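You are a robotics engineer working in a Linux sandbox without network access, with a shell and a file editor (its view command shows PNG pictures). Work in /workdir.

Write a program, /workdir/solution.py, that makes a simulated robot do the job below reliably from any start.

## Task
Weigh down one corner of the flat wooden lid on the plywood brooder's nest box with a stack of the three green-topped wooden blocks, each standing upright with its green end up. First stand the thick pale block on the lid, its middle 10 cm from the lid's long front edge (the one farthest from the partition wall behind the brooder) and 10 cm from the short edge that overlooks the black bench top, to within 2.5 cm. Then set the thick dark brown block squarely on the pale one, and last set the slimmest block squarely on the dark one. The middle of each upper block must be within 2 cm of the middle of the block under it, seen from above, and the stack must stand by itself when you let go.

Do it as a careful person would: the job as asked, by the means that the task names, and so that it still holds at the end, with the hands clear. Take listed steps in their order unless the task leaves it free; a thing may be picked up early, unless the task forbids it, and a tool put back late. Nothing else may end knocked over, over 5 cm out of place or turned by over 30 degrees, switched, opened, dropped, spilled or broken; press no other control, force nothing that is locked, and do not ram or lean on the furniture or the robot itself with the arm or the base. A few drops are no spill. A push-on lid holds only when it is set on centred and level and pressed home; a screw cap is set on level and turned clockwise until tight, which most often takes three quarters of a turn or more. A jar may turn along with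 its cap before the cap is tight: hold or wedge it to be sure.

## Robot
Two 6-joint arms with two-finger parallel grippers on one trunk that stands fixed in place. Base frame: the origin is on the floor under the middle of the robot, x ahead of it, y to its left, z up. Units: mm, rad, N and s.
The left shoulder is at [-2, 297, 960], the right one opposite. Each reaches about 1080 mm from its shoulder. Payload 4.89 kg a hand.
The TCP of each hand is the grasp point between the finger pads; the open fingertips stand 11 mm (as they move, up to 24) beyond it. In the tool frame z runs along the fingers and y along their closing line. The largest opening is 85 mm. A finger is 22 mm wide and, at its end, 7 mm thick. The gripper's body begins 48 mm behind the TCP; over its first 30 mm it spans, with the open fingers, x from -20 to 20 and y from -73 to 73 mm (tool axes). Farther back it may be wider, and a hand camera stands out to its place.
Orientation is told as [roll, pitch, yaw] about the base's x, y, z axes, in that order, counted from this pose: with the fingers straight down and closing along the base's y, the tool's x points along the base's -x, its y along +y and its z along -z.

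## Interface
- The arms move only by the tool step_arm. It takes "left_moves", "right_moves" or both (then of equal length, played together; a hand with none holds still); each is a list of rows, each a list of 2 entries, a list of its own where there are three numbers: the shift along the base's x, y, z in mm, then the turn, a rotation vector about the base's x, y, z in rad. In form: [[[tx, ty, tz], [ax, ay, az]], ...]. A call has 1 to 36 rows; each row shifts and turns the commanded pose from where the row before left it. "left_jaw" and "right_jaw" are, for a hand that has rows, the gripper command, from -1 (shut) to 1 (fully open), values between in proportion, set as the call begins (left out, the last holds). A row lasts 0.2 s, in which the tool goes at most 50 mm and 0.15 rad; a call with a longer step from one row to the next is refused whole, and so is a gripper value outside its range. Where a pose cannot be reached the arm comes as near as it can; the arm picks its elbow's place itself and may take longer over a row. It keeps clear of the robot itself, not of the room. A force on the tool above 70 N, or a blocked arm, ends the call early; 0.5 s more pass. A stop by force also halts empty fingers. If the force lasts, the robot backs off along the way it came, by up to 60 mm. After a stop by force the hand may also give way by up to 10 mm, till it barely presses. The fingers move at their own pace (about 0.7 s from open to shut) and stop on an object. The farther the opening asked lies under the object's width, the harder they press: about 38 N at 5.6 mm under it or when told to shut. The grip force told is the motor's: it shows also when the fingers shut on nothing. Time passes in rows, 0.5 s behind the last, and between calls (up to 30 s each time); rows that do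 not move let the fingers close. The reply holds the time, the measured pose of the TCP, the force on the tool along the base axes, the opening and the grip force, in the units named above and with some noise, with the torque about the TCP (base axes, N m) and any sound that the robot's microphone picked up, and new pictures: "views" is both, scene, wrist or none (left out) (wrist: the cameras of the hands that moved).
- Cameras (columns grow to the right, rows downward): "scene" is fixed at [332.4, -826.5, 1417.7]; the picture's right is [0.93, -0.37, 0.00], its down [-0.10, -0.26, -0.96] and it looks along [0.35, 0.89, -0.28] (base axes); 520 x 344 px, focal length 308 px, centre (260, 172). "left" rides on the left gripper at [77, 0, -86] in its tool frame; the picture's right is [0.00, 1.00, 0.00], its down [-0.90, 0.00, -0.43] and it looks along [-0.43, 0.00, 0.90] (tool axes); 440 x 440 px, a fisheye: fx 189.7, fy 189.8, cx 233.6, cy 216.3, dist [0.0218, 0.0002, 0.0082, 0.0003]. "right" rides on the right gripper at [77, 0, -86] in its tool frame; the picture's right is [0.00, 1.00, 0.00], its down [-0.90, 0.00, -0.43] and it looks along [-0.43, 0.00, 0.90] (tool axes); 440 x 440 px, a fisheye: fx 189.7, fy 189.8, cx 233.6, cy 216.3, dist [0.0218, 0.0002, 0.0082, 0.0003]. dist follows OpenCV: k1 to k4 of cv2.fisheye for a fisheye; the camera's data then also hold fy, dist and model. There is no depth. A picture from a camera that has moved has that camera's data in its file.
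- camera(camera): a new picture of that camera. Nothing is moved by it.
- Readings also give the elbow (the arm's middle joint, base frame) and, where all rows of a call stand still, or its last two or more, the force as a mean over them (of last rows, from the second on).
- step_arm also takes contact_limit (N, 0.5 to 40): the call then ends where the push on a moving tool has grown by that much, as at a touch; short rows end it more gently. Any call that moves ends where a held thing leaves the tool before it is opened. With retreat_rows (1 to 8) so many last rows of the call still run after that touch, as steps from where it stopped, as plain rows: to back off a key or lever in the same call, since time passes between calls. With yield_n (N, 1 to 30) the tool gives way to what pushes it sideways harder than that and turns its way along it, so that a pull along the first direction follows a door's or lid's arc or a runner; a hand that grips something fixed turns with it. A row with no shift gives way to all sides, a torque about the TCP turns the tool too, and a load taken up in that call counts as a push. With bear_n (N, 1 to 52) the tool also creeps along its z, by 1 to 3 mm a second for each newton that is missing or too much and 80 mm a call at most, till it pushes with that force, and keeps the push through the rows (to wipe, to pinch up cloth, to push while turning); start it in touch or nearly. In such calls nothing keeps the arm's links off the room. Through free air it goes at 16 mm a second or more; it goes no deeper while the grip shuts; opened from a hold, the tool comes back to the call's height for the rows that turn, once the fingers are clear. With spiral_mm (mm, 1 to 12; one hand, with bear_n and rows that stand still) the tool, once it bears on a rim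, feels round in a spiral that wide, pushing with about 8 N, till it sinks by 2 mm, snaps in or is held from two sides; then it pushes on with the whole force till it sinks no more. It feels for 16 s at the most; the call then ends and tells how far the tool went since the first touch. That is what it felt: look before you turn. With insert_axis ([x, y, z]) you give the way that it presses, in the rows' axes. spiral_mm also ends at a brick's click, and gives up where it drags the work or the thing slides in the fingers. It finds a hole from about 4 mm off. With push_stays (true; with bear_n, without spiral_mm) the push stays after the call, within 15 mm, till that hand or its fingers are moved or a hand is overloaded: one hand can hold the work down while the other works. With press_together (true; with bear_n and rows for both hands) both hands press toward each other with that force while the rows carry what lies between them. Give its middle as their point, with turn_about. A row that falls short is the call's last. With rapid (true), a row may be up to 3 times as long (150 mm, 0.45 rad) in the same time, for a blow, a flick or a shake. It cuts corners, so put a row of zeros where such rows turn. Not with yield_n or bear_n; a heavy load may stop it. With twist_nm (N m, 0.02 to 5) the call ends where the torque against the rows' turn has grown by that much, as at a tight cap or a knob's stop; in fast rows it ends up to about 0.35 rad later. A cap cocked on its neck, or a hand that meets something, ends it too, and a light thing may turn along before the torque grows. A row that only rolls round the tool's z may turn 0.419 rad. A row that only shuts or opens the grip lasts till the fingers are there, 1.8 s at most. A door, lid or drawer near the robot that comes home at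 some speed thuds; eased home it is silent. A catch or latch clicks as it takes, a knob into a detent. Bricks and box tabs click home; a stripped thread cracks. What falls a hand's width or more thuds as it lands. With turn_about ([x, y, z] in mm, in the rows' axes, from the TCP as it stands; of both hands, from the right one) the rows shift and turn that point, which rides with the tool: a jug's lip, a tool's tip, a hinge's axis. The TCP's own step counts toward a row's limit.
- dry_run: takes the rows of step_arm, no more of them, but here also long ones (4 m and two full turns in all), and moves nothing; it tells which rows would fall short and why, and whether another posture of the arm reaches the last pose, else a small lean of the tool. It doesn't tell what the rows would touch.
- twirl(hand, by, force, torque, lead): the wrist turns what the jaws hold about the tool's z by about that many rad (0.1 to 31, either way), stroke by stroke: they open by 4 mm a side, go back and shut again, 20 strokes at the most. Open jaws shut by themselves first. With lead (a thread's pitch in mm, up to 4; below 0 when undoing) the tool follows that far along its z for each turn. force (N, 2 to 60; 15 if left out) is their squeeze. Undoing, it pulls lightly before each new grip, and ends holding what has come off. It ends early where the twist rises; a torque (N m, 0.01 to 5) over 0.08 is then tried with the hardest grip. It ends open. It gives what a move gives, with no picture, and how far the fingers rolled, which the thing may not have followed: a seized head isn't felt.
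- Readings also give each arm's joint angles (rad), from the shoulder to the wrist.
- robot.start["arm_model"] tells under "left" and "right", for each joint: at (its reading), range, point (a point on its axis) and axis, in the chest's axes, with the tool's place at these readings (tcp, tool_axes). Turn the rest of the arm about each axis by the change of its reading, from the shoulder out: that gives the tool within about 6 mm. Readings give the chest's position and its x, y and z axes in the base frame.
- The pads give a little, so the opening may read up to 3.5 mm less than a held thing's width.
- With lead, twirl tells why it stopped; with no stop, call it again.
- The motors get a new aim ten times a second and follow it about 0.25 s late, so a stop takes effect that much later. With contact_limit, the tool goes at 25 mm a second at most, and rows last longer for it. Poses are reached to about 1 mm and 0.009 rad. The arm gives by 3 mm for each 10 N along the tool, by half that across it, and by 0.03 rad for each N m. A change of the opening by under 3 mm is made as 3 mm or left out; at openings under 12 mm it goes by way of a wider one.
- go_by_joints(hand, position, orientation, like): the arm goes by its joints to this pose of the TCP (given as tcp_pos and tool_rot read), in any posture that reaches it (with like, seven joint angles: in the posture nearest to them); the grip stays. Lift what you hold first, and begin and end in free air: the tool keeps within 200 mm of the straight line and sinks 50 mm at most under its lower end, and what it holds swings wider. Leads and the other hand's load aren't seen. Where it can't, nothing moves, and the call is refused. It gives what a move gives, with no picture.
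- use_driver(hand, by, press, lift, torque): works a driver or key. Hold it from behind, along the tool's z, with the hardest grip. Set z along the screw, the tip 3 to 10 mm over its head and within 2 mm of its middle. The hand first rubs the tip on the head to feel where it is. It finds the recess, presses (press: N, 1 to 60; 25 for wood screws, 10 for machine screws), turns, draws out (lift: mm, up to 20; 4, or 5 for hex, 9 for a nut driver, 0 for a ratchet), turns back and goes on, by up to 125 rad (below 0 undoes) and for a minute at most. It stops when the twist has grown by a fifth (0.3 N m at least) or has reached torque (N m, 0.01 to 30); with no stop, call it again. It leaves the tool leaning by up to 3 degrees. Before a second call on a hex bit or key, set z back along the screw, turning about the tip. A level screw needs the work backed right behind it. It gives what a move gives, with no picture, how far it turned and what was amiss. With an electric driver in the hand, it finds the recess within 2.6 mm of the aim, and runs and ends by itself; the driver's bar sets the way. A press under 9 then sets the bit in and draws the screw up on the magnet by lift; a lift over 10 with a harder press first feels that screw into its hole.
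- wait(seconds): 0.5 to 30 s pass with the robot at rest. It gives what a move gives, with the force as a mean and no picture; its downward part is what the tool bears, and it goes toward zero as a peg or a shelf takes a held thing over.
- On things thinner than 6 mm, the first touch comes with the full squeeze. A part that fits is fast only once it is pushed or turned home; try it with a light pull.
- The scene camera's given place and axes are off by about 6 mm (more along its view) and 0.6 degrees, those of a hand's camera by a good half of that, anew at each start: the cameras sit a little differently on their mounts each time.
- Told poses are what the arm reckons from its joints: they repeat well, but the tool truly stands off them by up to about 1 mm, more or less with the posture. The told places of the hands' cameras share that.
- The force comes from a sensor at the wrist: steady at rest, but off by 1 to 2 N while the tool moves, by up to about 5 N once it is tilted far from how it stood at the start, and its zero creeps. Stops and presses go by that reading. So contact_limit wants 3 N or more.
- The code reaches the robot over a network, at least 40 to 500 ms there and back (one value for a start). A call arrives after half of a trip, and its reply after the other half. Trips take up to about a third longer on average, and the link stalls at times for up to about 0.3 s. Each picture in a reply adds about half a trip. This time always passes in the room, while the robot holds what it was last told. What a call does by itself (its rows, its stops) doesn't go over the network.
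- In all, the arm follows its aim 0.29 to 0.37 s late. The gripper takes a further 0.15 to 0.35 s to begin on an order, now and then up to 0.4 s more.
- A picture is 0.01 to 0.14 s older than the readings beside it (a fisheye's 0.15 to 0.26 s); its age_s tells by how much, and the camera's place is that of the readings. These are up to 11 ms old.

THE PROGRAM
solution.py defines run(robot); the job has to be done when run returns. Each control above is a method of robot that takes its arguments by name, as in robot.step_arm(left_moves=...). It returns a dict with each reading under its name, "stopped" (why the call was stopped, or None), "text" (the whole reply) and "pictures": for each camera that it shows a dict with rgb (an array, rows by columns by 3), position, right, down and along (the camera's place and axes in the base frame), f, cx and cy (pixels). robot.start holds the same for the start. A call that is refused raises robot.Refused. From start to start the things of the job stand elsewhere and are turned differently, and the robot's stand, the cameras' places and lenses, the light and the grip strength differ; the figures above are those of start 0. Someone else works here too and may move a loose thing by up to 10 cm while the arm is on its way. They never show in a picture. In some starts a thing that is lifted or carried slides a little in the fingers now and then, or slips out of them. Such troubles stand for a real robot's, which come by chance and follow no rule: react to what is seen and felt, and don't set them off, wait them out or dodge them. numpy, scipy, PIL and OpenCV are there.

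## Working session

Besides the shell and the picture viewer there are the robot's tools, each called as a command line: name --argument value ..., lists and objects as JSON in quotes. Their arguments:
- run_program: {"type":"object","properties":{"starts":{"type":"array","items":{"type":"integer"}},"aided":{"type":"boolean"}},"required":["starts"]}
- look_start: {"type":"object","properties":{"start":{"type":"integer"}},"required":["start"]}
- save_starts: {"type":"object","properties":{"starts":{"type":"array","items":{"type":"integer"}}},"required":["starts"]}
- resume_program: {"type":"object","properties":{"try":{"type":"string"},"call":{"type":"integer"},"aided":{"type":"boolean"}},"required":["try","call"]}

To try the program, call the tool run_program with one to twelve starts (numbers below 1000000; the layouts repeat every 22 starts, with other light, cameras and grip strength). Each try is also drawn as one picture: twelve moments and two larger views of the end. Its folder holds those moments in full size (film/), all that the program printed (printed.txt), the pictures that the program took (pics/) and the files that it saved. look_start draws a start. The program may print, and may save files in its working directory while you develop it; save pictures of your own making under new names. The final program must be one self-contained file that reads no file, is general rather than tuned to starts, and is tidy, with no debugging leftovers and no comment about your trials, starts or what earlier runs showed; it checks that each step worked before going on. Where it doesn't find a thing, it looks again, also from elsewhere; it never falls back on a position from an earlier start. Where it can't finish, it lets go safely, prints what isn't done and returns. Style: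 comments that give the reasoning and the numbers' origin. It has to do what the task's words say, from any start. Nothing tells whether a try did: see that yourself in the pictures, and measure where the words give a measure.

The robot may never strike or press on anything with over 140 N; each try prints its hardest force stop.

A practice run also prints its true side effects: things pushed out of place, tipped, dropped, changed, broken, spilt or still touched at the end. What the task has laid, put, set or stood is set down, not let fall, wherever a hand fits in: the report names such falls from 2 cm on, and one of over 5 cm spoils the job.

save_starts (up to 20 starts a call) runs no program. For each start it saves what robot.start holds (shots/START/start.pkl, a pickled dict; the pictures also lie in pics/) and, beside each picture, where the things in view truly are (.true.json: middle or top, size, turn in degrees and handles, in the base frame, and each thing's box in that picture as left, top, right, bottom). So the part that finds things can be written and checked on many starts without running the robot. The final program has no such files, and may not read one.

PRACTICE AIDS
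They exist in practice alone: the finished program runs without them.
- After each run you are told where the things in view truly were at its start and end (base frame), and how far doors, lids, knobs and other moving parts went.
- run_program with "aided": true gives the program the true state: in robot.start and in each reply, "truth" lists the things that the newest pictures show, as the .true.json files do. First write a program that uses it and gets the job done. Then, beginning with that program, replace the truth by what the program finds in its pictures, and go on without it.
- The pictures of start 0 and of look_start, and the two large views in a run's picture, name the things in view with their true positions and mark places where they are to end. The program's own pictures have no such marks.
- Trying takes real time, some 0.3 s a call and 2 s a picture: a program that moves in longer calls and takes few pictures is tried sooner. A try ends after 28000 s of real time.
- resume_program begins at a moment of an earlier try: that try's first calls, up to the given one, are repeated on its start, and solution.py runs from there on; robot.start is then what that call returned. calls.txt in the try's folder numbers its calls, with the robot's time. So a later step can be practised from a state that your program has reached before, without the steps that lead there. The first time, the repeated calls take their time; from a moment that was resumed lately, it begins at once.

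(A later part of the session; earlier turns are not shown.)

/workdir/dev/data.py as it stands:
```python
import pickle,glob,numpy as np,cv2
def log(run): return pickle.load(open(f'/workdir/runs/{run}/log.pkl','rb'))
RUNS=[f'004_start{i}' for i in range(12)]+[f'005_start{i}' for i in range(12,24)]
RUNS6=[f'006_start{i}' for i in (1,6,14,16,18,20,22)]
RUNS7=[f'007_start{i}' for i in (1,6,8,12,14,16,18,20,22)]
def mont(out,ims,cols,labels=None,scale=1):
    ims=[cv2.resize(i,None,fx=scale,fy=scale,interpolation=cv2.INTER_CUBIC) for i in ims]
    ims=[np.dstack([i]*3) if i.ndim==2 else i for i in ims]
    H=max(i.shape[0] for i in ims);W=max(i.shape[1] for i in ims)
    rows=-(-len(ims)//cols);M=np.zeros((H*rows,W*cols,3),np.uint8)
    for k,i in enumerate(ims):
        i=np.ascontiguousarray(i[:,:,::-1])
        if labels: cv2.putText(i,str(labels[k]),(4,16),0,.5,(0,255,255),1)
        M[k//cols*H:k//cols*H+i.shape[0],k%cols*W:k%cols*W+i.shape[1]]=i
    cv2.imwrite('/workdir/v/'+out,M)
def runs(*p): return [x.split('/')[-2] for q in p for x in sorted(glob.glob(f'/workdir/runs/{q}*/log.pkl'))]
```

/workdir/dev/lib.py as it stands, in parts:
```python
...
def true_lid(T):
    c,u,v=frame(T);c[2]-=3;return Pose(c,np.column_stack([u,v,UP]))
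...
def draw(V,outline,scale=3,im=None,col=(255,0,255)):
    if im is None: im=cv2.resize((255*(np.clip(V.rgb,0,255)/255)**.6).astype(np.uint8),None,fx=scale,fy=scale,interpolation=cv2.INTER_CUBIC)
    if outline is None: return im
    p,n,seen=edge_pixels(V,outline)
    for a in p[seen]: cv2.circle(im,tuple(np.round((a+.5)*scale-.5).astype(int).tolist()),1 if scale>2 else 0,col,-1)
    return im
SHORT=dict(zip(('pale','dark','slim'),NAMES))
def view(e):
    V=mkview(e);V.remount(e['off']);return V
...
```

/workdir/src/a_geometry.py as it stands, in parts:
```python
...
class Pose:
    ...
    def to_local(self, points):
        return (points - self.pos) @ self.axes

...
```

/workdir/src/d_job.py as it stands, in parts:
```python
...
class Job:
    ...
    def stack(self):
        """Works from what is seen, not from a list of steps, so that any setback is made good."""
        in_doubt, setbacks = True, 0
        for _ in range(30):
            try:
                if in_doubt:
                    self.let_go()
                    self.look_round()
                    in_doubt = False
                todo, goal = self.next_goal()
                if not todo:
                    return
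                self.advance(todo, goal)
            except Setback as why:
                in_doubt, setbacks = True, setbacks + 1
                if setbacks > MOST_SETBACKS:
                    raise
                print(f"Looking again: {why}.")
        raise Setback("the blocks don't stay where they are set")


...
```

run_program --starts '[0,2,3,4,7,9,10,11]' --aided true

```text
start 0: the program ran to its end; ended at 756 s after 371 calls; force stops 0; side effects: ash turning blank tipped; picture: runs/010_start0/film.png
truly, at the start (base frame, mm): ash turning blank middle [675.0, -117.0, 936.0], turned -141.0 degrees; nest box lid middle [984.0, 109.0, 1210.0], turned -141.0 degrees; walnut turning blank middle [578.0, -195.0, 938.0], turned -141.0 degrees; beech turning blank middle [484.0, -270.0, 935.0], turned -141.0 degrees
truly, at the end (base frame, mm): ash turning blank middle [690.0, -280.0, 920.0], turned 33.0 degrees; nest box lid middle [984.0, 109.0, 1210.0], turned -141.0 degrees; walnut turning blank middle [587.0, -194.0, 938.0], turned -142.0 degrees; beech turning blank middle [484.0, -270.0, 935.0], turned -141.0 degrees; vice jaw middle [571.0, 74.0, 825.0], slid to 96.0 (shut 0.0, open 100.0); brooder door bolt middle [638.0, -406.0, 1120.0], slid to 0.0 (shut 0.0, open 22.0); brooder door middle [721.0, -364.0, 1241.0], slid to 199.4 (shut 0.0, open 250.0); vice handle middle [557.0, 92.0, 751.0], turned to 4320.0 degrees (shut 0.0, open 4500.0)
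truly, parts that move: brooder door slides from 0 (shut) to 250 (open) mm: 199.4 at the start, 199.4 to 199.4 on the way, 199.4 at the end; brooder door bolt slides from 0 (shut) to 22 (open) mm: 0 at the start, 0 to 0 on the way, 0 at the end; vice jaw slides from 0 (shut) to 100 (open) mm: 96 at the start, 96 to 96 on the way, 96 at the end; vice handle turns from 0 (shut) to 4500 (open) degrees: 4320 at the start, 4320 to 4320 on the way, 4320 at the end

start 2: the program ran to its end; ended at 1138 s after 606 calls; force stops 0; side effects: ash turning blank tipped; ash turning blank was dropped, not set down; picture: runs/010_start2/film.png
truly, at the start (base frame, mm): ash turning blank middle [745.0, 71.0, 933.0], turned -134.0 degrees; nest box lid middle [1022.0, 336.0, 1207.0], turned -134.0 degrees; walnut turning blank middle [659.0, -19.0, 935.0], turned -134.0 degrees; beech turning blank middle [576.0, -105.0, 931.0], turned -134.0 degrees
truly, at the end (base frame, mm): ash turning blank middle [843.0, 63.0, 917.0], turned 132.0 degrees; nest box lid middle [1022.0, 336.0, 1207.0], turned -134.0 degrees; walnut turning blank middle [700.0, 26.0, 935.0], turned -134.0 degrees; beech turning blank middle [576.0, -105.0, 931.0], turned -134.0 degrees; vice jaw middle [636.0, 161.0, 822.0], slid to 96.0 (shut 0.0, open 100.0); brooder door bolt middle [746.0, -220.0, 1117.0], slid to 0.0 (shut 0.0, open 22.0); brooder door middle [823.0, -168.0, 1238.0], slid to 199.4 (shut 0.0, open 250.0); vice handle middle [619.0, 177.0, 748.0], turned to 4320.0 degrees (shut 0.0, open 4500.0)
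truly, parts that move: brooder door slides from 0 (shut) to 250 (open) mm: 199.4 at the start, 199.4 to 199.4 on the way, 199.4 at the end; brooder door bolt slides from 0 (shut) to 22 (open) mm: 0 at the start, 0 to 0 on the way, 0 at the end; vice jaw slides from 0 (shut) to 100 (open) mm: 96 at the start, 96 to 96 on the way, 96 at the end; vice handle turns from 0 (shut) to 4500 (open) degrees: 4320 at the start, 4320 to 4320 on the way, 4320 at the end

start 3: the program ran to its end; ended at 447 s after 221 calls; force stops 0; side effects: ash turning blank tipped; ash turning blank was dropped, not set down; picture: runs/010_start3/film.png
truly, at the start (base frame, mm): ash turning blank middle [697.0, -44.0, 926.0], turned -136.0 degrees; nest box lid middle [984.0, 210.0, 1201.0], turned -136.0 degrees; walnut turning blank middle [607.0, -131.0, 929.0], turned -136.0 degrees; beech turning blank middle [521.0, -214.0, 925.0], turned -136.0 degrees
truly, at the end (base frame, mm): ash turning blank middle [757.0, -237.0, 922.0], turned -46.0 degrees; nest box lid middle [984.0, 210.0, 1201.0], turned -136.0 degrees; walnut turning blank middle [604.0, -126.0, 929.0], turned -136.0 degrees; beech turning blank middle [521.0, -214.0, 925.0], turned -136.0 degrees; brooder door middle [766.0, -286.0, 1232.0], slid to 199.4 (shut 0.0, open 250.0); brooder door bolt middle [687.0, -335.0, 1111.0], slid to 0.0 (shut 0.0, open 22.0); wire mesh cover middle [904.0, -449.0, 1196.0], turned -136.0 degrees; plywood brooder middle [934.0, -115.0, 1193.0], turned -136.0 degrees
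truly, parts that move: brooder door slides from 0 (shut) to 250 (open) mm: 199.4 at the start, 199.4 to 199.4 on the way, 199.4 at the end; brooder door bolt slides from 0 (shut) to 22 (open) mm: 0 at the start, 0 to 0 on the way, 0 at the end; vice jaw slides from 0 (shut) to 100 (open) mm: 96 at the start, 96 to 96 on the way, 96 at the end; vice handle turns from 0 (shut) to 4500 (open) degrees: 4320 at the start, 4320 to 4320 on the way, 4320 at the end

start 4: the program ran to its end; ended at 257 s after 146 calls; force stops 0; side effects: ash turning blank tipped; ash turning blank was dropped, not set down; picture: runs/010_start4/film.png
truly, at the start (base frame, mm): ash turning blank middle [705.0, -70.0, 929.0], turned -134.0 degrees; nest box lid middle [982.0, 194.0, 1203.0], turned -134.0 degrees; walnut turning blank middle [618.0, -160.0, 931.0], turned -134.0 degrees; beech turning blank middle [535.0, -247.0, 928.0], turned -134.0 degrees
truly, at the end (base frame, mm): ash turning blank middle [651.0, -154.0, 913.0], turned 125.0 degrees; nest box lid middle [982.0, 194.0, 1203.0], turned -134.0 degrees; walnut turning blank middle [582.0, -195.0, 931.0], turned -163.0 degrees; beech turning blank middle [525.0, -258.0, 928.0], turned -140.0 degrees; brooder door bolt middle [705.0, -362.0, 1113.0], slid to 0.0 (shut 0.0, open 22.0); brooder door middle [782.0, -310.0, 1234.0], slid to 199.4 (shut 0.0, open 250.0); vice jaw middle [599.0, 84.0, 818.0], slid to 96.0 (shut 0.0, open 100.0)
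truly, parts that move: brooder door slides from 0 (shut) to 250 (open) mm: 199.4 at the start, 199.4 to 199.4 on the way, 199.4 at the end; brooder door bolt slides from 0 (shut) to 22 (open) mm: 0 at the start, 0 to 0 on the way, 0 at the end; vice jaw slides from 0 (shut) to 100 (open) mm: 96 at the start, 96 to 96 on the way, 96 at the end; vice handle turns from 0 (shut) to 4500 (open) degrees: 4320 at the start, 4320 to 4320 on the way, 4320 at the end

start 7: the program ran to its end; ended at 1119 s after 621 calls; force stops 0; side effects: ash turning blank tipped; ash turning blank was dropped, not set down; picture: runs/010_start7/film.png
truly, at the start (base frame, mm): ash turning blank middle [736.0, 38.0, 925.0], turned -129.0 degrees; nest box lid middle [990.0, 325.0, 1200.0], turned -129.0 degrees; walnut turning blank middle [657.0, -59.0, 928.0], turned -129.0 degrees; beech turning blank middle [581.0, -152.0, 924.0], turned -129.0 degrees
truly, at the end (base frame, mm): ash turning blank middle [823.0, 49.0, 909.0], turned -115.0 degrees; nest box lid middle [990.0, 325.0, 1200.0], turned -129.0 degrees; walnut turning blank middle [696.0, -12.0, 928.0], turned -129.0 degrees; beech turning blank middle [581.0, -152.0, 924.0], turned -129.0 degrees; brooder door bolt middle [760.0, -252.0, 1110.0], slid to 0.0 (shut 0.0, open 22.0); brooder door middle [833.0, -194.0, 1231.0], slid to 199.4 (shut 0.0, open 250.0); vice jaw middle [609.0, 190.0, 815.0], slid to 96.0 (shut 0.0, open 100.0); vice handle middle [591.0, 205.0, 740.0], turned to 4320.0 degrees (shut 0.0, open 4500.0)
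truly, parts that move: brooder door slides from 0 (shut) to 250 (open) mm: 199.4 at the start, 199.4 to 199.4 on the way, 199.4 at the end; brooder door bolt slides from 0 (shut) to 22 (open) mm: 0 at the start, 0 to 0 on the way, 0 at the end; vice jaw slides from 0 (shut) to 100 (open) mm: 96 at the start, 96 to 96 on the way, 96 at the end; vice handle turns from 0 (shut) to 4500 (open) degrees: 4320 at the start, 4320 to 4320 on the way, 4320 at the end

start 9: the program ran to its end; ended at 341 s after 178 calls; force stops 0; side effects: none; picture: runs/010_start9/film.png
truly, at the start (base frame, mm): ash turning blank middle [616.0, -24.0, 933.0], turned -139.0 degrees; nest box lid middle [915.0, 215.0, 1207.0], turned -139.0 degrees; walnut turning blank middle [521.0, -106.0, 935.0], turned -139.0 degrees; beech turning blank middle [431.0, -185.0, 931.0], turned -139.0 degrees; brooder door middle [672.0, -269.0, 1238.0], slid to 199.4 (shut 0.0, open 250.0); brooder door bolt middle [590.0, -314.0, 1117.0], slid to 0.0 (shut 0.0, open 22.0)
truly, at the end (base frame, mm): ash turning blank middle [739.0, -39.0, 933.0], turned -49.0 degrees; nest box lid middle [915.0, 215.0, 1207.0], turned -139.0 degrees; walnut turning blank middle [510.0, -106.0, 935.0], turned -140.0 degrees; beech turning blank middle [431.0, -185.0, 931.0], turned -139.0 degrees; brooder door bolt middle [590.0, -314.0, 1117.0], slid to 0.0 (shut 0.0, open 22.0); brooder door middle [672.0, -269.0, 1238.0], slid to 199.4 (shut 0.0, open 250.0); vice jaw middle [573.0, 83.0, 822.0], slid to 96.0 (shut 0.0, open 100.0); plywood brooder middle [848.0, -107.0, 1199.0], turned -139.0 degrees; vice handle middle [558.0, 101.0, 748.0], turned to 4320.0 degrees (shut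 0.0, open 4500.0); wire mesh cover middle [801.0, -439.0, 1202.0], turned -139.0 degrees
truly, parts that move: brooder door slides from 0 (shut) to 250 (open) mm: 199.4 at the start, 199.4 to 199.4 on the way, 199.4 at the end; brooder door bolt slides from 0 (shut) to 22 (open) mm: 0 at the start, 0 to 0 on the way, 0 at the end; vice jaw slides from 0 (shut) to 100 (open) mm: 96 at the start, 96 to 96 on the way, 96 at the end; vice handle turns from 0 (shut) to 4500 (open) degrees: 4320 at the start, 4320 to 4320 on the way, 4320 at the end

start 10: the program ran to its end; ended at 1208 s after 615 calls; force stops 0; side effects: ash turning blank tipped; ash turning blank was dropped, not set down; picture: runs/010_start10/film.png
truly, at the start (base frame, mm): ash turning blank middle [668.0, 103.0, 924.0], turned -128.0 degrees; nest box lid middle [918.0, 393.0, 1198.0], turned -128.0 degrees; walnut turning blank middle [591.0, 5.0, 926.0], turned -128.0 degrees; beech turning blank middle [516.0, -89.0, 923.0], turned -128.0 degrees; brooder door middle [769.0, -128.0, 1229.0], slid to 199.4 (shut 0.0, open 250.0); brooder door bolt middle [697.0, -187.0, 1108.0], slid to 0.0 (shut 0.0, open 22.0)
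truly, at the end (base frame, mm): ash turning blank middle [726.0, 90.0, 908.0], turned -97.0 degrees; nest box lid middle [918.0, 393.0, 1198.0], turned -128.0 degrees; walnut turning blank middle [644.0, -41.0, 926.0], turned -128.0 degrees; beech turning blank middle [516.0, -89.0, 923.0], turned -128.0 degrees; brooder door bolt middle [697.0, -187.0, 1108.0], slid to 0.0 (shut 0.0, open 22.0); brooder door middle [769.0, -128.0, 1230.0], slid to 199.4 (shut 0.0, open 250.0); vice jaw middle [562.0, 196.0, 813.0], slid to 96.0 (shut 0.0, open 100.0); vice handle middle [544.0, 210.0, 739.0], turned to 4320.0 degrees (shut 0.0, open 4500.0); wire mesh cover middle [927.0, -270.0, 1194.0], turned -128.0 degrees
truly, parts that move: brooder door slides from 0 (shut) to 250 (open) mm: 199.4 at the start, 199.4 to 199.4 on the way, 199.4 at the end; brooder door bolt slides from 0 (shut) to 22 (open) mm: 0 at the start, 0 to 0 on the way, 0 at the end; vice jaw slides from 0 (shut) to 100 (open) mm: 96 at the start, 96 to 96 on the way, 96 at the end; vice handle turns from 0 (shut) to 4500 (open) degrees: 4320 at the start, 4320 to 4320 on the way, 4320 at the end

start 11: the program ran to its end; ended at 923 s after 391 calls; force stops 0; side effects: walnut turning blank tipped; picture: runs/010_start11/film.png
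truly, at the start (base frame, mm): ash turning blank middle [716.0, -20.0, 923.0], turned -131.0 degrees; nest box lid middle [982.0, 256.0, 1197.0], turned -131.0 degrees; walnut turning blank middle [634.0, -114.0, 925.0], turned -131.0 degrees; beech turning blank middle [554.0, -204.0, 921.0], turned -131.0 degrees
truly, at the end (base frame, mm): ash turning blank middle [818.0, 215.0, 1242.0], turned -131.0 degrees; nest box lid middle [982.0, 256.0, 1197.0], turned -131.0 degrees; walnut turning blank middle [659.0, -79.0, 906.0], turned 137.0 degrees; beech turning blank middle [554.0, -204.0, 921.0], turned -131.0 degrees; brooder door bolt middle [729.0, -311.0, 1107.0], slid to 0.0 (shut 0.0, open 22.0); brooder door middle [804.0, -256.0, 1228.0], slid to 199.4 (shut 0.0, open 250.0); vice jaw middle [566.0, 163.0, 812.0], slid to 96.0 (shut 0.0, open 100.0); plywood brooder middle [958.0, -72.0, 1189.0], turned -131.0 degrees
truly, parts that move: brooder door slides from 0 (shut) to 250 (open) mm: 199.4 at the start, 199.4 to 199.4 on the way, 199.4 at the end; brooder door bolt slides from 0 (shut) to 22 (open) mm: 0 at the start, 0 to 0 on the way, 0 at the end; vice jaw slides from 0 (shut) to 100 (open) mm: 96 at the start, 96 to 96 on the way, 96 at the end; vice handle turns from 0 (shut) to 4500 (open) degrees: 4320 at the start, 4320 to 4320 on the way, 4320 at the end
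```

```bash
cd /workdir; for r in 0 2 3 4 7 9 10 11; do echo == $r; grep -e '>>>' -e DROP -e find_fallen -e '  plan' runs/010_start$r/log.txt | awk '/DROP/{f=1} f' | head -8 | sed -e 's/  */ /g' -e 's/\.0\b//g' -e 's/array//g' -e 's/Looking again: //' | cut -c1-125; done; cd dev; cat > t16.py <<'E'
from lib import *
import sys
ims=[];lab=[]
for r in runs(*sys.argv[1:]):
    L=log(r);TL=true_lid(L[0]['truth']);seen=[]
    for i,e in enumerate(L):
        if e['tag']=='search' and abs(TL.to_local(e['tool'][0])[0]-170)<8:
            for n in e['missing']:
                t=e['truth'][SHORT[n]];p=TL.to_local(np.array(t['centre']))
                if all(np.linalg.norm(p-q)>10 for q in seen):
                    seen.append(p);ims.append(np.ascontiguousarray(draw(view(e),None,1)[::-1,::-1][130:]));lab.append(f"{r[9:]}:{i} {n} {p.round()} {t['tilt']}")
mont('a.png',ims[:12],3,lab)
E
python3 t16.py 010
```

```text
== 0
DROP 72
>>>> test drop.
 find_fallen 6.8 q0.39 pale [ 235.7 315.7 -282.7] z[ 0 1 0] err [-1.7 -1.6 -0.5] dyaw 4 tilt 90/90
 plan 2 None
 plan 0.4 ('left', 'tilt', 60, ([-24, 0, -47]), ([ 210, 180, -266]), ([ 0, 0, 1]))
>>>> there is nothing under the dark block.
 plan 1.8 None
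 plan 0.3 ('left', 'tilt', 60, ([-24, 0, -47]), ([ 210, 180, -266]), ([ 0, 0, 1]))
== 2
DROP 72
>>>> test drop.
 find_fallen 4.1 q0.32 pale [ 85 257.6 -285.5] z[-1 0.1 0] err [ 0.9 -0.5 -0.1] dyaw 0.2 tilt 90/90
 plan 1.5 None
 plan 0.6 ('left', 'tilt', 60, ([-24, 0, -47]), ([ 210, 180, -266]), ([ 0, 0, 1]))
 plan 0.2 None
 plan 0.5 ('left', 'tilt', 60, ([-24, 0, -47]), ([ 270, 180, -266]), ([ 0, 0, 1]))
 plan 1.6 None
== 3
DROP 72
>>>> test drop.
 find_fallen 4.3 q0.29 pale [ 234.6 367 -277.2] z[-0.2 1 0] err [-1.3 1.3 -4.3] dyaw 9.9 tilt 90/78
>>>> the pale block isn't where it was.
 find_fallen 4.3 q0.32 pale [ 235.4 367.9 -277.2] z[-0.2 1 0] err [-0.5 2.1 -4.3] dyaw 8.6 tilt 90/78
>>>> the pale block isn't where it was.
 find_fallen 4.7 q0.32 pale [ 235 367 -276.9] z[-0.2 1 0] err [-0.9 1.3 -3.9] dyaw 9.8 tilt 90/78
>>>> the pale block isn't where it was.
== 4
DROP 72
>>>> test drop.
 find_fallen 4.2 q0.33 pale [ 244.2 201.7 -285.8] z[ 0.2 1 0] err [ 1.1 -0.5 -0.9] dyaw -0.3 tilt 90/90
 plan 3.3 None
 plan 0.2 None
 plan 0.1 None
>>>> no grip reaches the next block.
 plan 2.7 None
== 7
DROP 72
>>>> test drop.
 find_fallen 4.6 q0.35 pale [ 82.8 240.4 -285.3] z[-0.4 0.9 0] err [-0.9 -2.2 -0.1] dyaw 8.2 tilt 90/90
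 plan 3.2 None
 plan 0.5 ('left', 'tilt', 60, ([-24, 0, -47]), ([ 210, 180, -266]), ([ 0, 0, 1]))
 plan 0.2 None
 plan 0.5 ('left', 'tilt', 60, ([-24, 0, -47]), ([ 270, 180, -266]), ([ 0, 0, 1]))
 plan 2.1 None
== 9
DROP 72
>>>> test drop.
 find_fallen 4.9 q0.40 pale [ 222 273.4 -286.8] z[ 0.9 0.5 0] err [ 2.8 1.3 -1.8] dyaw -22.6 tilt 90/90
 plan 1.8 ('left', 'tilt', 80, ([-15, 0, -35]), ([ 150, 255, -284]), ([ 1, 0, 0]))
 plan 0.3 ('left', 'tilt', 60, ([-25, 0, -47]), ([ 150, 255, -268.5]), ([ 0, 0, 1]))
 plan 0.2 ('left', 'tilt', 60, ([-25, 0, -47]), ([-100, 100, 51.5]), ([ 0, 0, 1]))
>>>> the pale block seems to have been moved.
 plan 0.4 ('left', 'tilt', 60, ([-21, 0, -23]), ([ 150, 255, -268.5]), ([ 0, 0, 1]))
== 10
DROP 72
>>>> test drop.
 find_fallen 5.3 q0.31 pale [ 118.8 236.9 -285.2] z[-0.5 0.9 0] err [ 0.7 0.6 -1.2] dyaw -0.7 tilt 90/90
 plan 1.6 None
 plan 0.3 ('left', 'tilt', 60, ([-24, 0, -47]), ([ 270, 255, -266]), ([ 0, 0, 1]))
 plan 1.9 None
 plan 0.2 ('left', 'tilt', 60, ([-24, 0, -47]), ([ 270, 180, -266]), ([ 0, 0, 1]))
 plan 1.7 None
== 11
DROP 72
>>>> test drop.
 find_fallen 6.4 q0.38 pale [ 123.3 261.1 -285.4] z[-0.7 0.8 0] err [ 2.8 -1 -2.6] dyaw -0.5 tilt 90/90
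 plan 2.7 None
 plan 0.3 ('left', 'tilt', 60, ([-24, 0, -47]), ([ 270, 255, -266]), ([ 0, 0, 1]))
 plan 2.2 ('right', 'tilt', 105, ([-17, 0, -56]), ([ 150, 180, -284]), ([ 0.7, -0.7, 0]))
 plan 0.5 ('left', 'tilt', 60, ([-25, 0, -47]), ([ 150, 180, -268.5]), ([ 0, 0, 1]))
 plan 0.2 ('left', 'tilt', 60, ([-25, 0, -47]), ([-100, 100, 51.5]), ([ 0, 0, 1]))
```

View /workdir/v/a.png

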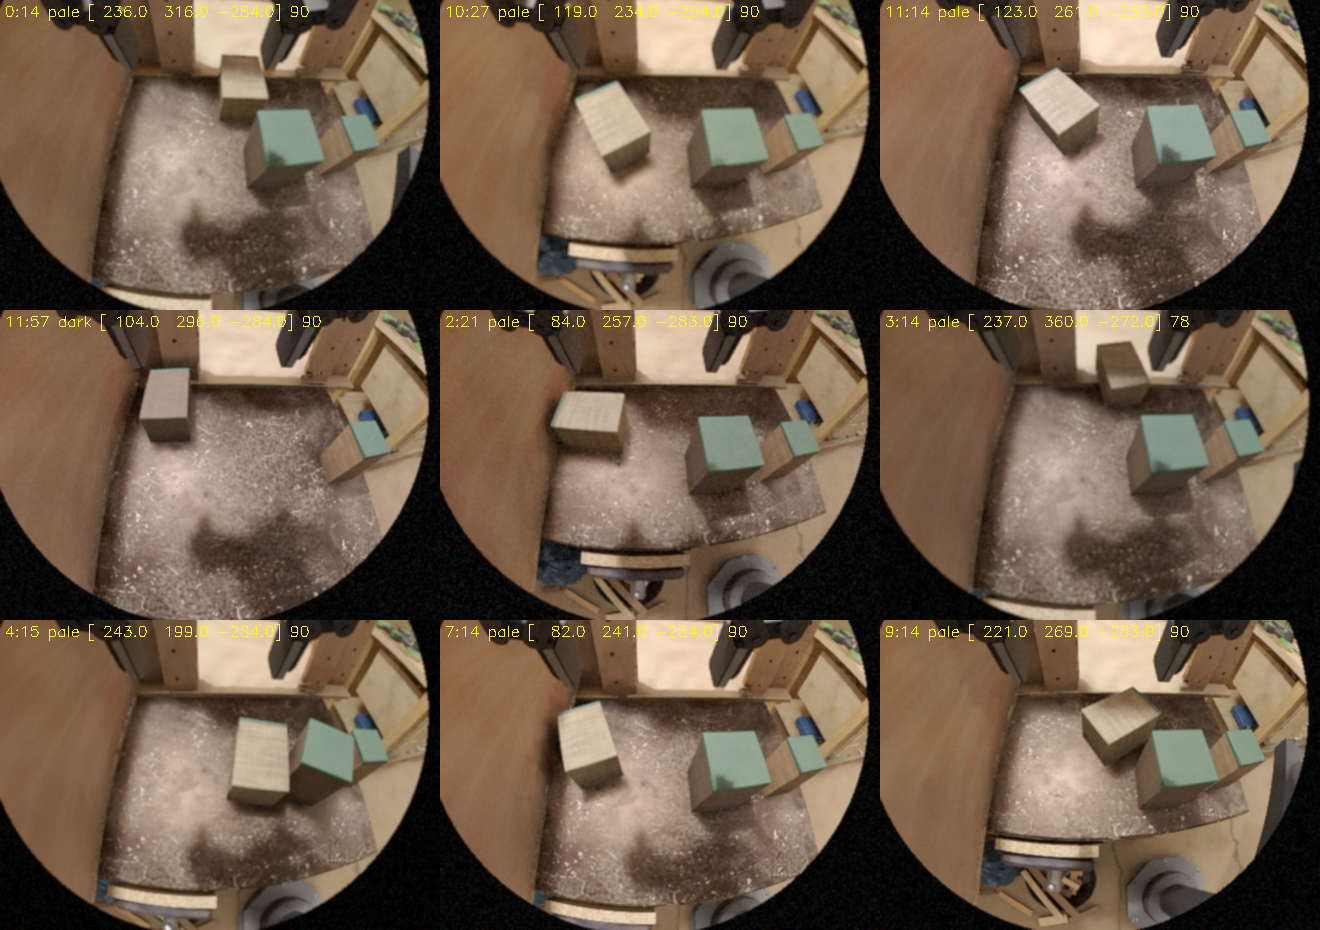

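```bash
cd /workdir && cat build.sh && cat src/a_geometry.py src/c_plan.py
```

```text
#!/bin/bash
cd /workdir; cat src/[a-y]_*.py "$@" > solution.py; python3 -c "import solution"; wc -l solution.py
import contextlib
import copy
import functools
import itertools
from dataclasses import dataclass, replace

import cv2
import numpy as np
from scipy.optimize import least_squares
from scipy.spatial.distance import cdist
from scipy.spatial.transform import Rotation

# ------------------------------------------------------------------------------------------------
# Geometry (mm and rad; tilts of the hand in degrees)
# ------------------------------------------------------------------------------------------------

UP = np.array([0.0, 0.0, 1.0])
END_OVER_END = np.diag([-1.0, 1.0, -1.0])  # half a turn about y; also the tool's axes at zero angles


def unit(v):
    return v / (np.linalg.norm(v, axis=-1, keepdims=True) + 1e-12)


def level(v):
    return unit(v * (1, 1, 0))


def heading(yaw):
    return np.array([np.cos(yaw), np.sin(yaw), 0.0])


def upright_axes(yaw):
    return np.column_stack([heading(yaw), heading(yaw + np.pi / 2), UP])


def lying_axes(yaw):
    """Axes of a block on its side whose green end points along the yaw."""
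    return np.column_stack([UP, heading(yaw - np.pi / 2), heading(yaw)])


def tool_axes(ahead, tilt):
    """A hand raised by `tilt` from straight down toward `ahead`, its camera trailing below."""
    z = np.sin(np.radians(tilt)) * ahead - np.cos(np.radians(tilt)) * UP
    y = np.cross(UP, ahead)
    return np.column_stack([np.cross(y, z), y, z])


@dataclass(eq=False)
class Pose:
    pos: np.ndarray
    axes: np.ndarray  # its x, y and z axes as columns

    def at(self, *local):
        return self.to_base(np.array(local, float))

    def to_base(self, points):
        return self.pos + points @ self.axes.T

    def to_local(self, points):
        return (points - self.pos) @ self.axes

    def shifted(self, by):
        return Pose(self.pos + by, self.axes)

    def inverse(self):
        return Pose(-self.axes.T @ self.pos, self.axes.T)

    def __matmul__(self, other):
        return Pose(self.to_base(other.pos), self.axes @ other.axes)


def turn_between(a, b):
    """The rotation vector, in base axes, that turns pose a into pose b."""
    return Rotation.from_matrix(b.axes @ a.axes.T).as_rotvec()


@dataclass(eq=False)
class Block:
    pose: Pose  # at the middle of the green end; z runs from the foot to that end
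    width: float
    length: float

    @property
    def middle(self):
        return self.pose.at(0, 0, -self.length / 2)

    @property
    def underside(self):
        """The middle of the face on which it rests."""
        return self.middle - UP * (self.length if abs(self.pose.axes[2, 2]) > 0.7 else self.width) / 2

    @property
    def upright(self):
        return self.pose.axes[2, 2] > 0.9

    @property
    def box(self):
        half = self.width / 2
        return self.pose, (-half, -half, -self.length), (half, half, 0)

    def turned(self, quarters):
        """The same block in the same place, told by its next side."""
        return replace(self, pose=self.pose @ Pose(np.zeros(3), upright_axes(quarters * np.pi / 2)))

    def resized(self, width, length):
        """A block of another size on the same foot."""
        return Block(self.pose.shifted((length - self.length) * self.pose.axes[:, 2]), width, length)


# The brooder's build, in the lid's frame. The origin is the lid's corner that the task measures
# from; x runs off the lid's short edge out over the bench, y back toward the partition wall.
LID_SIZE = np.array([475.0, 397.0])
RIM = 17.0  # the lid lies flush inside the box's walls: their thickness and the gap
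BENCH = -320.0  # the bench top lies the nest box's height under the lid
# Surfaces where a block can be: the corners of an area, and its level.
BENCH_TOP = ((RIM, -65.0), (540.0, 370.0)), BENCH
LID_TOP = ((-LID_SIZE[0], 0.0), (0.0, LID_SIZE[1])), 0.0
FURNITURE = [  # boxes to keep clear of, by their lowest and highest corners
    ((-495, -RIM, -400), (RIM, 850, 0)),  # nest box
    ((-305, 175, 0), (-125, 215, 27)),  # the lid's handle
    ((RIM, 370, -400), (545, 850, 5)),  # wire run behind the blocks
    ((80, 380, 0), (430, 420, 185)),  # its raised door
    ((-500, -65, -1000), (620, 850, BENCH)),  # bench, as far out as it may reach
    ((-10, -150, -1000), (255, 0, BENCH)),  # the vice on its front
]

GOAL = (-100.0, 100.0)  # the task's 10 cm from both edges
SIZES = {"pale": (72.0, 103.0), "dark": (70.0, 108.0), "slim": (54.0, 101.0)}  # in stacking order


def on_lid(lid, block):
    return block.middle[2] > lid.pos[2]


def within(area, local):
    return np.all((local[..., :2] > area[0]) & (local[..., :2] < area[1]), axis=-1)


def apart(a, b):
    """Distance seen from above."""
    return np.linalg.norm((a - b)[..., :2], axis=-1)


def box_distance(box, points):
    """Distance of the points from a box (pose, lowest corner, highest corner); inside, below 0."""
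    pose, low, high = box
    local = pose.to_local(points)
    over = np.maximum(low - local, local - high)
    return np.linalg.norm(np.maximum(over, 0), axis=-1) + np.minimum(over.max(-1), 0)


# ------------------------------------------------------------------------------------------------
# Planning: the robot keeps clear of itself only, so its links are checked against the room here
# ------------------------------------------------------------------------------------------------

# The arms' build, from the joint axes in robot.start["arm_model"].
SHOULDERS = {"left": np.array([60.0, 420.0, 960.0]), "right": np.array([60.0, -420.0, 960.0])}
OTHER = {"left": "right", "right": "left"}
UPPER_ARM, FOREARM, SIDE_STEP, WRIST_LINK, HAND = 425.0, 392.0, 134.0, 100.0, 242.0
CAMERA = (77, 0, -86)  # in the tool's frame

# Spheres (x, y, z, radius in the tool's frame) that cover wrist, gripper, camera and open fingers.
HAND_SPHERES = np.array(
    [(0, 0, z, 44) for z in (-108, -140, -175, -210, -245, -272)]
    + [(77, 0, -96, 19), (55, 0, -98, 12), (-60, 0, -100, 27)]
    + [(0, y * side, z, r) for side in (1, -1) for y, z, r in ((20, -72, 24), (45, -85, 20))]
    + [(x * face, y * side, z, r) for side in (1, -1) for face in (1, -1)
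       for x, y, z, r in ((6, 47.5, 6, 5), (6, 48, -5, 5.5), (5, 50, -17, 7.5),
                          (9, 54, -33, 11), (8, 61, -48, 12), (8, 61, -68, 12))], float)

GRIP_GAP = 4.0  # least room at a grip: close looks and poses are good to about 2 mm
WAY_GAP = 12.0  # least room on the way
ARM_GAP = 20.0  # added toward the other arm, which the robot itself keeps its distance from
STAND_OFF = 55.0  # drawn back so far along its fingers, the open hand is 15 mm clear of a block
LINK_DEPTH = 25.0  # the finger links meet a wide block that reaches farther behind the TCP
FIRM_GRIP = 35.0  # a block goes up to the lid only with the pads at least so far under its top
HOVER = 18.0  # height from which a block is felt down
CARRY = 60.0  # height at which it passes over things...
SLIDE_ROOM = 45.0  # ...so that it still clears them if it slides to the fingers' very ends
NOOKS = [(170, 255), (145, 255), (200, 255), (170, 220), (145, 220), (200, 220)]  # in the lid's frame


def arm_spheres(side, pos, axes):
    """The arm, elbow up, for n tool poses: reach to spare (n), sphere centres (n, k, 3), radii (k)."""
    sign, shoulder = (1 if side == "left" else -1), SHOULDERS[side]
    fingers = axes[:, :, 2]
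    wrist3 = pos - HAND * fingers
    out = apart(wrist3, shoulder)
    swing = (np.arctan2(wrist3[:, 1] - shoulder[1], wrist3[:, 0] - shoulder[0])
             + sign * np.arcsin(np.minimum(SIDE_STEP / out, 1)))
    ahead = np.column_stack([np.cos(swing), np.sin(swing), 0 * swing])
    left = np.cross(UP, ahead)
    link = unit(np.cross(fingers, left))
    wrist2 = wrist3 - WRIST_LINK * link
    wrist1 = wrist2 + sign * SIDE_STEP * left
    forward, upward = np.sum((wrist1 - shoulder) * ahead, 1), wrist1[:, 2] - shoulder[2]
    stretch = np.hypot(forward, upward)
    bend = np.arccos(np.clip((stretch ** 2 - UPPER_ARM ** 2 - FOREARM ** 2) / (2 * UPPER_ARM * FOREARM), -1, 1))
    lean = np.arctan2(forward, upward) - np.arctan2(FOREARM * np.sin(bend), UPPER_ARM + FOREARM * np.cos(bend))
    elbow = shoulder + UPPER_ARM * (np.sin(lean)[:, None] * ahead + np.cos(lean)[:, None] * UP)
    pitch = np.arctan2(link[:, 2], np.sum(link * ahead, 1)) + lean + bend
    roll = np.arccos(np.clip(-np.sum(link * axes[:, :, 0], 1), -1, 1))
    # Inside the joints' ranges, and away from the postures in which two joints line up.
    possible = ((out > 1.3 * SIDE_STEP) & (np.abs(np.sum(fingers * left, 1)) < 0.96)
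                & (bend < 2.7) & (np.abs(lean) < 1.55) & (pitch > -1.05) & (pitch < 4.65) & (roll < 2.95))
    spare = np.where(possible, UPPER_ARM + FOREARM - stretch, -np.inf)

    outward = sign * left
    links = [(wrist3 + 12 * link, wrist2 - 32 * link, 5, 46), (wrist2, wrist1 + 22 * outward, 5, 46),
             (wrist1, elbow, 10, 48), (elbow, elbow - 150 * outward, 3, 66),
             (elbow - 138 * outward, shoulder - 138 * outward, 8, 60)]
    centres = [pos[:, None] + np.einsum("nij,kj->nki", axes, HAND_SPHERES[:, :3])]
    centres += [np.linspace(a, b, count, axis=1) for a, b, count, _ in links]
    radii = [HAND_SPHERES[:, 3]] + [np.full(count, radius) for _, _, count, radius in links]
    return spare, np.concatenate(centres, 1), np.concatenate(radii)


def sweep(a, b):
    """Places and axes of the tool every 12 mm and 0.05 rad on the straight way from a to b."""
    turn = turn_between(a, b)
    count = int(max(np.linalg.norm(b.pos - a.pos) / 12, np.linalg.norm(turn) / 0.05)) + 2
    share = np.linspace(0, 1, count)[:, None]
    return a.pos + share * (b.pos - a.pos), Rotation.from_rotvec(share * turn).as_matrix() @ a.axes


def stood_off(tool):
    return tool.shifted(-STAND_OFF * tool.axes[:, 2])


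@functools.cache
def grips(width, length):
    """Ways to hold a block across its y, as (cost, tool pose in the block's frame).

    The top of the stack is in reach only for a hand tilted by about 60 degrees, so that tilt comes
    first; the others serve for blocks that lie or stand awkwardly. Pads far from the green end and
    deep on the faces leave most room for a slide.
    """
    side_face = rectangle((0, 0, -length / 2), (width / 2, 0, 0), (0, 0, length / 2), 1)[0]
    corners = np.array([(x * width / 2, 0, z) for x in (1, -1) for z in (0, -length)])
    found = []
    for tilt, from_end in itertools.product(
            (0, 20, 35, 50, 55, 60, 65, 70, 80, 90, 105, 120, 140, -70, -90, -110, -130, -50), (47, 35, 23, 17)):
        below = from_end if abs(tilt) <= 90 else length - from_end
        for depth in np.arange(width / 2, 10, -1):
            grip = Pose(np.array([np.sign(tilt) * (depth - width / 2), 0, -below]), tool_axes(heading(0), tilt))
            x, _, z = grip.to_local(np.concatenate([side_face, corners])).T
            if not np.any((np.abs(x) < 20) & (z < -LINK_DEPTH)):
                found.append((abs(tilt - 60) / 15 - from_end / 8 - depth / 12, grip))
                break
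    return found


class Room:
    """What one arm has to keep clear of: the furniture, some blocks and the other arm."""

    def __init__(self, side, lid, blocks, other_tool):
        self.side, self.lid = side, lid
        self.boxes = [(lid, low, high) for low, high in FURNITURE] + [block.box for block in blocks]
        _, centres, self.other_radii = arm_spheres(OTHER[side], other_tool.pos[None], other_tool.axes[None])
        self.other_centres = centres[0]

    def distance(self, points):
        to_boxes = np.min([box_distance(box, points) for box in self.boxes], 0)
        to_arm = (cdist(points.reshape(-1, 3), self.other_centres) - self.other_radii).min(1)
        return np.minimum(to_boxes, to_arm.reshape(to_boxes.shape) - ARM_GAP)

    def gaps(self, pos, axes, load=None):
        """The room round each sphere at each tool pose. `load` is a block, in the tool's frame."""
        spare, centres, radii = arm_spheres(self.side, pos, axes)
        if load:
            edges = pos[:, None] + np.einsum("nij,kj->nki", axes, load.pose.to_base(block_outline(load, 40)[0]))
            centres = np.concatenate([centres, edges, edges - SLIDE_ROOM * UP], 1)
            radii = np.concatenate([radii, np.zeros(2 * edges.shape[1])])
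        return np.where(spare[:, None] > 4, self.distance(centres) - radii, -np.inf)  # no locked elbow

    def gap(self, tool):
        return self.gaps(tool.pos[None], tool.axes[None]).min()

    def raised(self, tool):
        """The pose CARRY higher, or as much of that as the arm reaches."""
        poses = (tool.shifted(rise * UP) for rise in np.arange(CARRY, 0, -3))
        return next((pose for pose in poses if self.gap(pose) > -np.inf), tool)

    def entry(self, tool):
        """Where a carry toward that pose ends: above it; on the lid also 130 mm short of it, since
        from there the camera sees the stack past the load."""
        return self.raised(tool).shifted(130 * self.lid.axes[:, 0] * (tool.pos[2] > self.lid.pos[2]))

    def holds(self, block):
        """The grips that can take or leave a resting block: {index in grips(): (cost, its side)}."""
        options = grips(block.width, block.length)
        toward = level(block.middle - SHOULDERS[self.side])
        best = {}
        for quarters in range(4):
            tools = [block.turned(quarters).pose @ grip for _, grip in options]
            poses = [pose for tool in tools for pose in (tool, stood_off(tool), tool.shifted((HOVER + 4) * UP))]
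            gaps = self.gaps(np.array([p.pos for p in poses]), np.array([p.axes for p in poses]))
            for index, gap in enumerate(gaps.reshape(len(tools), -1).min(1)):
                # Room counts up to 12 mm; beyond that, a hand that points away from its shoulder.
                cost = -min(gap, 12) / 3 - tools[index].axes[:, 1] @ np.cross(UP, toward)
                if gap > GRIP_GAP and (index not in best or cost < best[index][0]):
                    best[index] = cost, quarters
        return best

    def leaving_pose(self, load, target, grip):
        """The tool's pose that sets the load on the target, though it has slid from its grip."""
        planned = target.pose @ grip
        swing = turn_between(planned, target.pose @ load.pose.inverse())
        underside = load.pose.to_base(target.pose.to_local(target.underside))
        # A swing under 3 degrees is within the picture's error; a larger one is undone as far as
        # there is room, since a block that is left on one edge walks off as it settles.
        for share in (0.8, 0.4, 0) if np.linalg.norm(swing) > np.radians(3) else (0,):
            axes = Rotation.from_rotvec(share * swing).as_matrix() @ planned.axes
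            tool = Pose(target.underside - axes @ underside, axes)
            if min(map(self.gap, (tool, stood_off(tool), tool.shifted(HOVER * UP)))) > GRIP_GAP:
                break
        return tool

    def route(self, start, goal, load=None):
        """Poses that lead from start to goal by clear straight ways, or None."""
        ends = self.gaps(np.array([start.pos, goal.pos]), np.array([start.axes, goal.axes]), load)
        least = np.minimum(WAY_GAP, ends.min(0) - 2)  # what is near a thing at an end may stay so
        if least.min() == -np.inf:
            return None
        clear = functools.cache(lambda a, b: np.all(self.gaps(*sweep(a, b), load) >= least))

        def above(pose):
            lid = self.lid.pos[2]
            heights = sorted([max(start.pos[2], goal.pos[2]), lid + 150]) + [lid, lid - 100, lid + 260]
            return [pose.shifted((z - pose.pos[2]) * UP) for z in heights if z > pose.pos[2] + 20]

        firsts = [[start]] + [[pose] for pose in above(start)]
        if load and start.pos[2] < self.lid.pos[2] < goal.pos[2]:
            # A block that falls far can tumble off the bench. So it stays low near the open edges,
            # and goes up in the nook between the nest box and the run.
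            nooks = [start.shifted((self.lid.at(x, y, 0) - start.to_base(load.middle)) * (1, 1, 0)) for x, y in NOOKS]
            firsts = [[low, high] for low in nooks for high in above(low)[:2]] + firsts[1:] + firsts[:1]
        # Failing a simple way, the hand turns in the open over the bench, if need be the long way round.
        turn = turn_between(start, goal)
        halfway = [Rotation.from_rotvec(t / 2).as_matrix() @ start.axes for t in (turn, turn - 2 * np.pi * unit(turn))]
        hubs = [[Pose(self.lid.at(*place), axes) for axes in (start.axes, half, goal.axes)]
                for place in ((280, 150, 0), (280, 120, 180), (280, -50, 100), (450, 120, 100), (200, -100, 300))
                for half in halfway]
        for hub, first, last in itertools.product([[]] + hubs, firsts, [goal] + above(goal)):
            path = list(dict.fromkeys([start, *first, *hub, last, goal]))
            if all(clear(a, b) for a, b in zip(path, path[1:])):
                return path[1:]
        return None

    def viewpoints(self, block):
        """Poses from which the hand's camera has a free view of the block's top and front."""
        toward = level(block.middle - SHOULDERS[self.side])
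        sides = np.concatenate([block.pose.axes.T, -block.pose.axes.T])
        for ahead, tilt in itertools.product((level(sides[np.argmax(sides @ toward)]), toward), (60, 40, 15)):
            axes = tool_axes(ahead, tilt)
            # 240 mm from the camera and well aside of the fingers; from farther if out of reach.
            close = block.middle - axes @ (120, 0, 155)
            for back, lower in itertools.product(range(0, 300, 40), (0, 20)):
                pose = Pose(close - back * toward - lower * UP, axes)
                sight = np.linspace(pose.at(*CAMERA), block.middle, 20)
                sight = sight[box_distance(block.box, sight) > 10]
                if self.gap(pose) > WAY_GAP and self.distance(sight).min() > 10:
                    yield pose
                    break


def choose_site(room):
    """The foot of the stack: square with the lid, or turned toward the arm where reach is short."""
    width, length = SIZES["slim"]
    grip = min(grips(width, length), key=lambda option: option[0])[1]
    height = sum(length for _, length in SIZES.values())
    for yaw in (0.0, 0.18, 0.35):
        site = room.lid @ Pose(np.array([*GOAL, 0]), upright_axes(np.pi / 2 + yaw))
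        if room.gap(site.shifted((height + CARRY) * UP) @ grip) > 0:
            break
    return site


@dataclass(eq=False)
class Move:
    """One pick and place. Source and target are told by the block's side that the grip faces."""
    room: Room
    grip: Pose
    source: Block
    target: Block


def bench_spots(lid, block, others, standing):
    """Free places in the middle of the bench where the block can stand, or else lie."""
    attitudes = [np.eye(3)] if standing else [lying_axes(yaw) for yaw in np.arange(8) * np.pi / 4]
    height = block.length if standing else block.width
    spots = [replace(block, pose=lid @ Pose((x, y, BENCH + height / 2) + axes[:, 2] * block.length / 2, axes))
             for x in (150, 210, 270, 330, 385) for y in (180, 255) for axes in attitudes]
    return [spot for spot in spots if all(
        box_distance(other.box, spot.pose.to_base(block_outline(spot, 15)[0])).min() > 30 for other in others)]


def plan(rooms, block, others, goals):
    """The first move of the shortest chain that brings the block to one of the goals, or None.

    A block that no one grip can bring there is first stood on the bench, and one that can't be
    stood up in one go either is first laid down another way.
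    """
    lid, options = rooms[0].lid, grips(block.width, block.length)
    holds = functools.cache(Room.holds)

    def moves(source, targets):
        for room, target in itertools.product(rooms, targets):
            for index, (take_cost, take_side) in holds(room, source).items():
                grip_cost, grip = options[index]
                firm = source.upright and grip.pos[2] <= -FIRM_GRIP
                if (firm or not on_lid(lid, target)) and index in holds(room, target):
                    leave_cost, leave_side = holds(room, target)[index]
                    move = Move(room, grip, source.turned(take_side), target.turned(leave_side))
                    effort = (np.linalg.norm(turn_between(move.source.pose, move.target.pose))
                              + apart(source.middle, target.middle) / 300 + 3 * rooms.index(room))
                    yield grip_cost + take_cost + leave_cost + effort, move

    for standing in (True, False, None):
        for _, move in sorted(moves(block, goals), key=lambda found: found[0])[:25]:
            room, grip = move.room, move.grip
            start, end = room.raised(move.source.pose @ grip), room.entry(move.target.pose @ grip)
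            if room.route(start, end, replace(block, pose=grip.inverse())):
                return move
        if standing is not None:
            goals = [spot for spot in bench_spots(lid, block, others, standing) if any(moves(spot, goals))]
    return None
```

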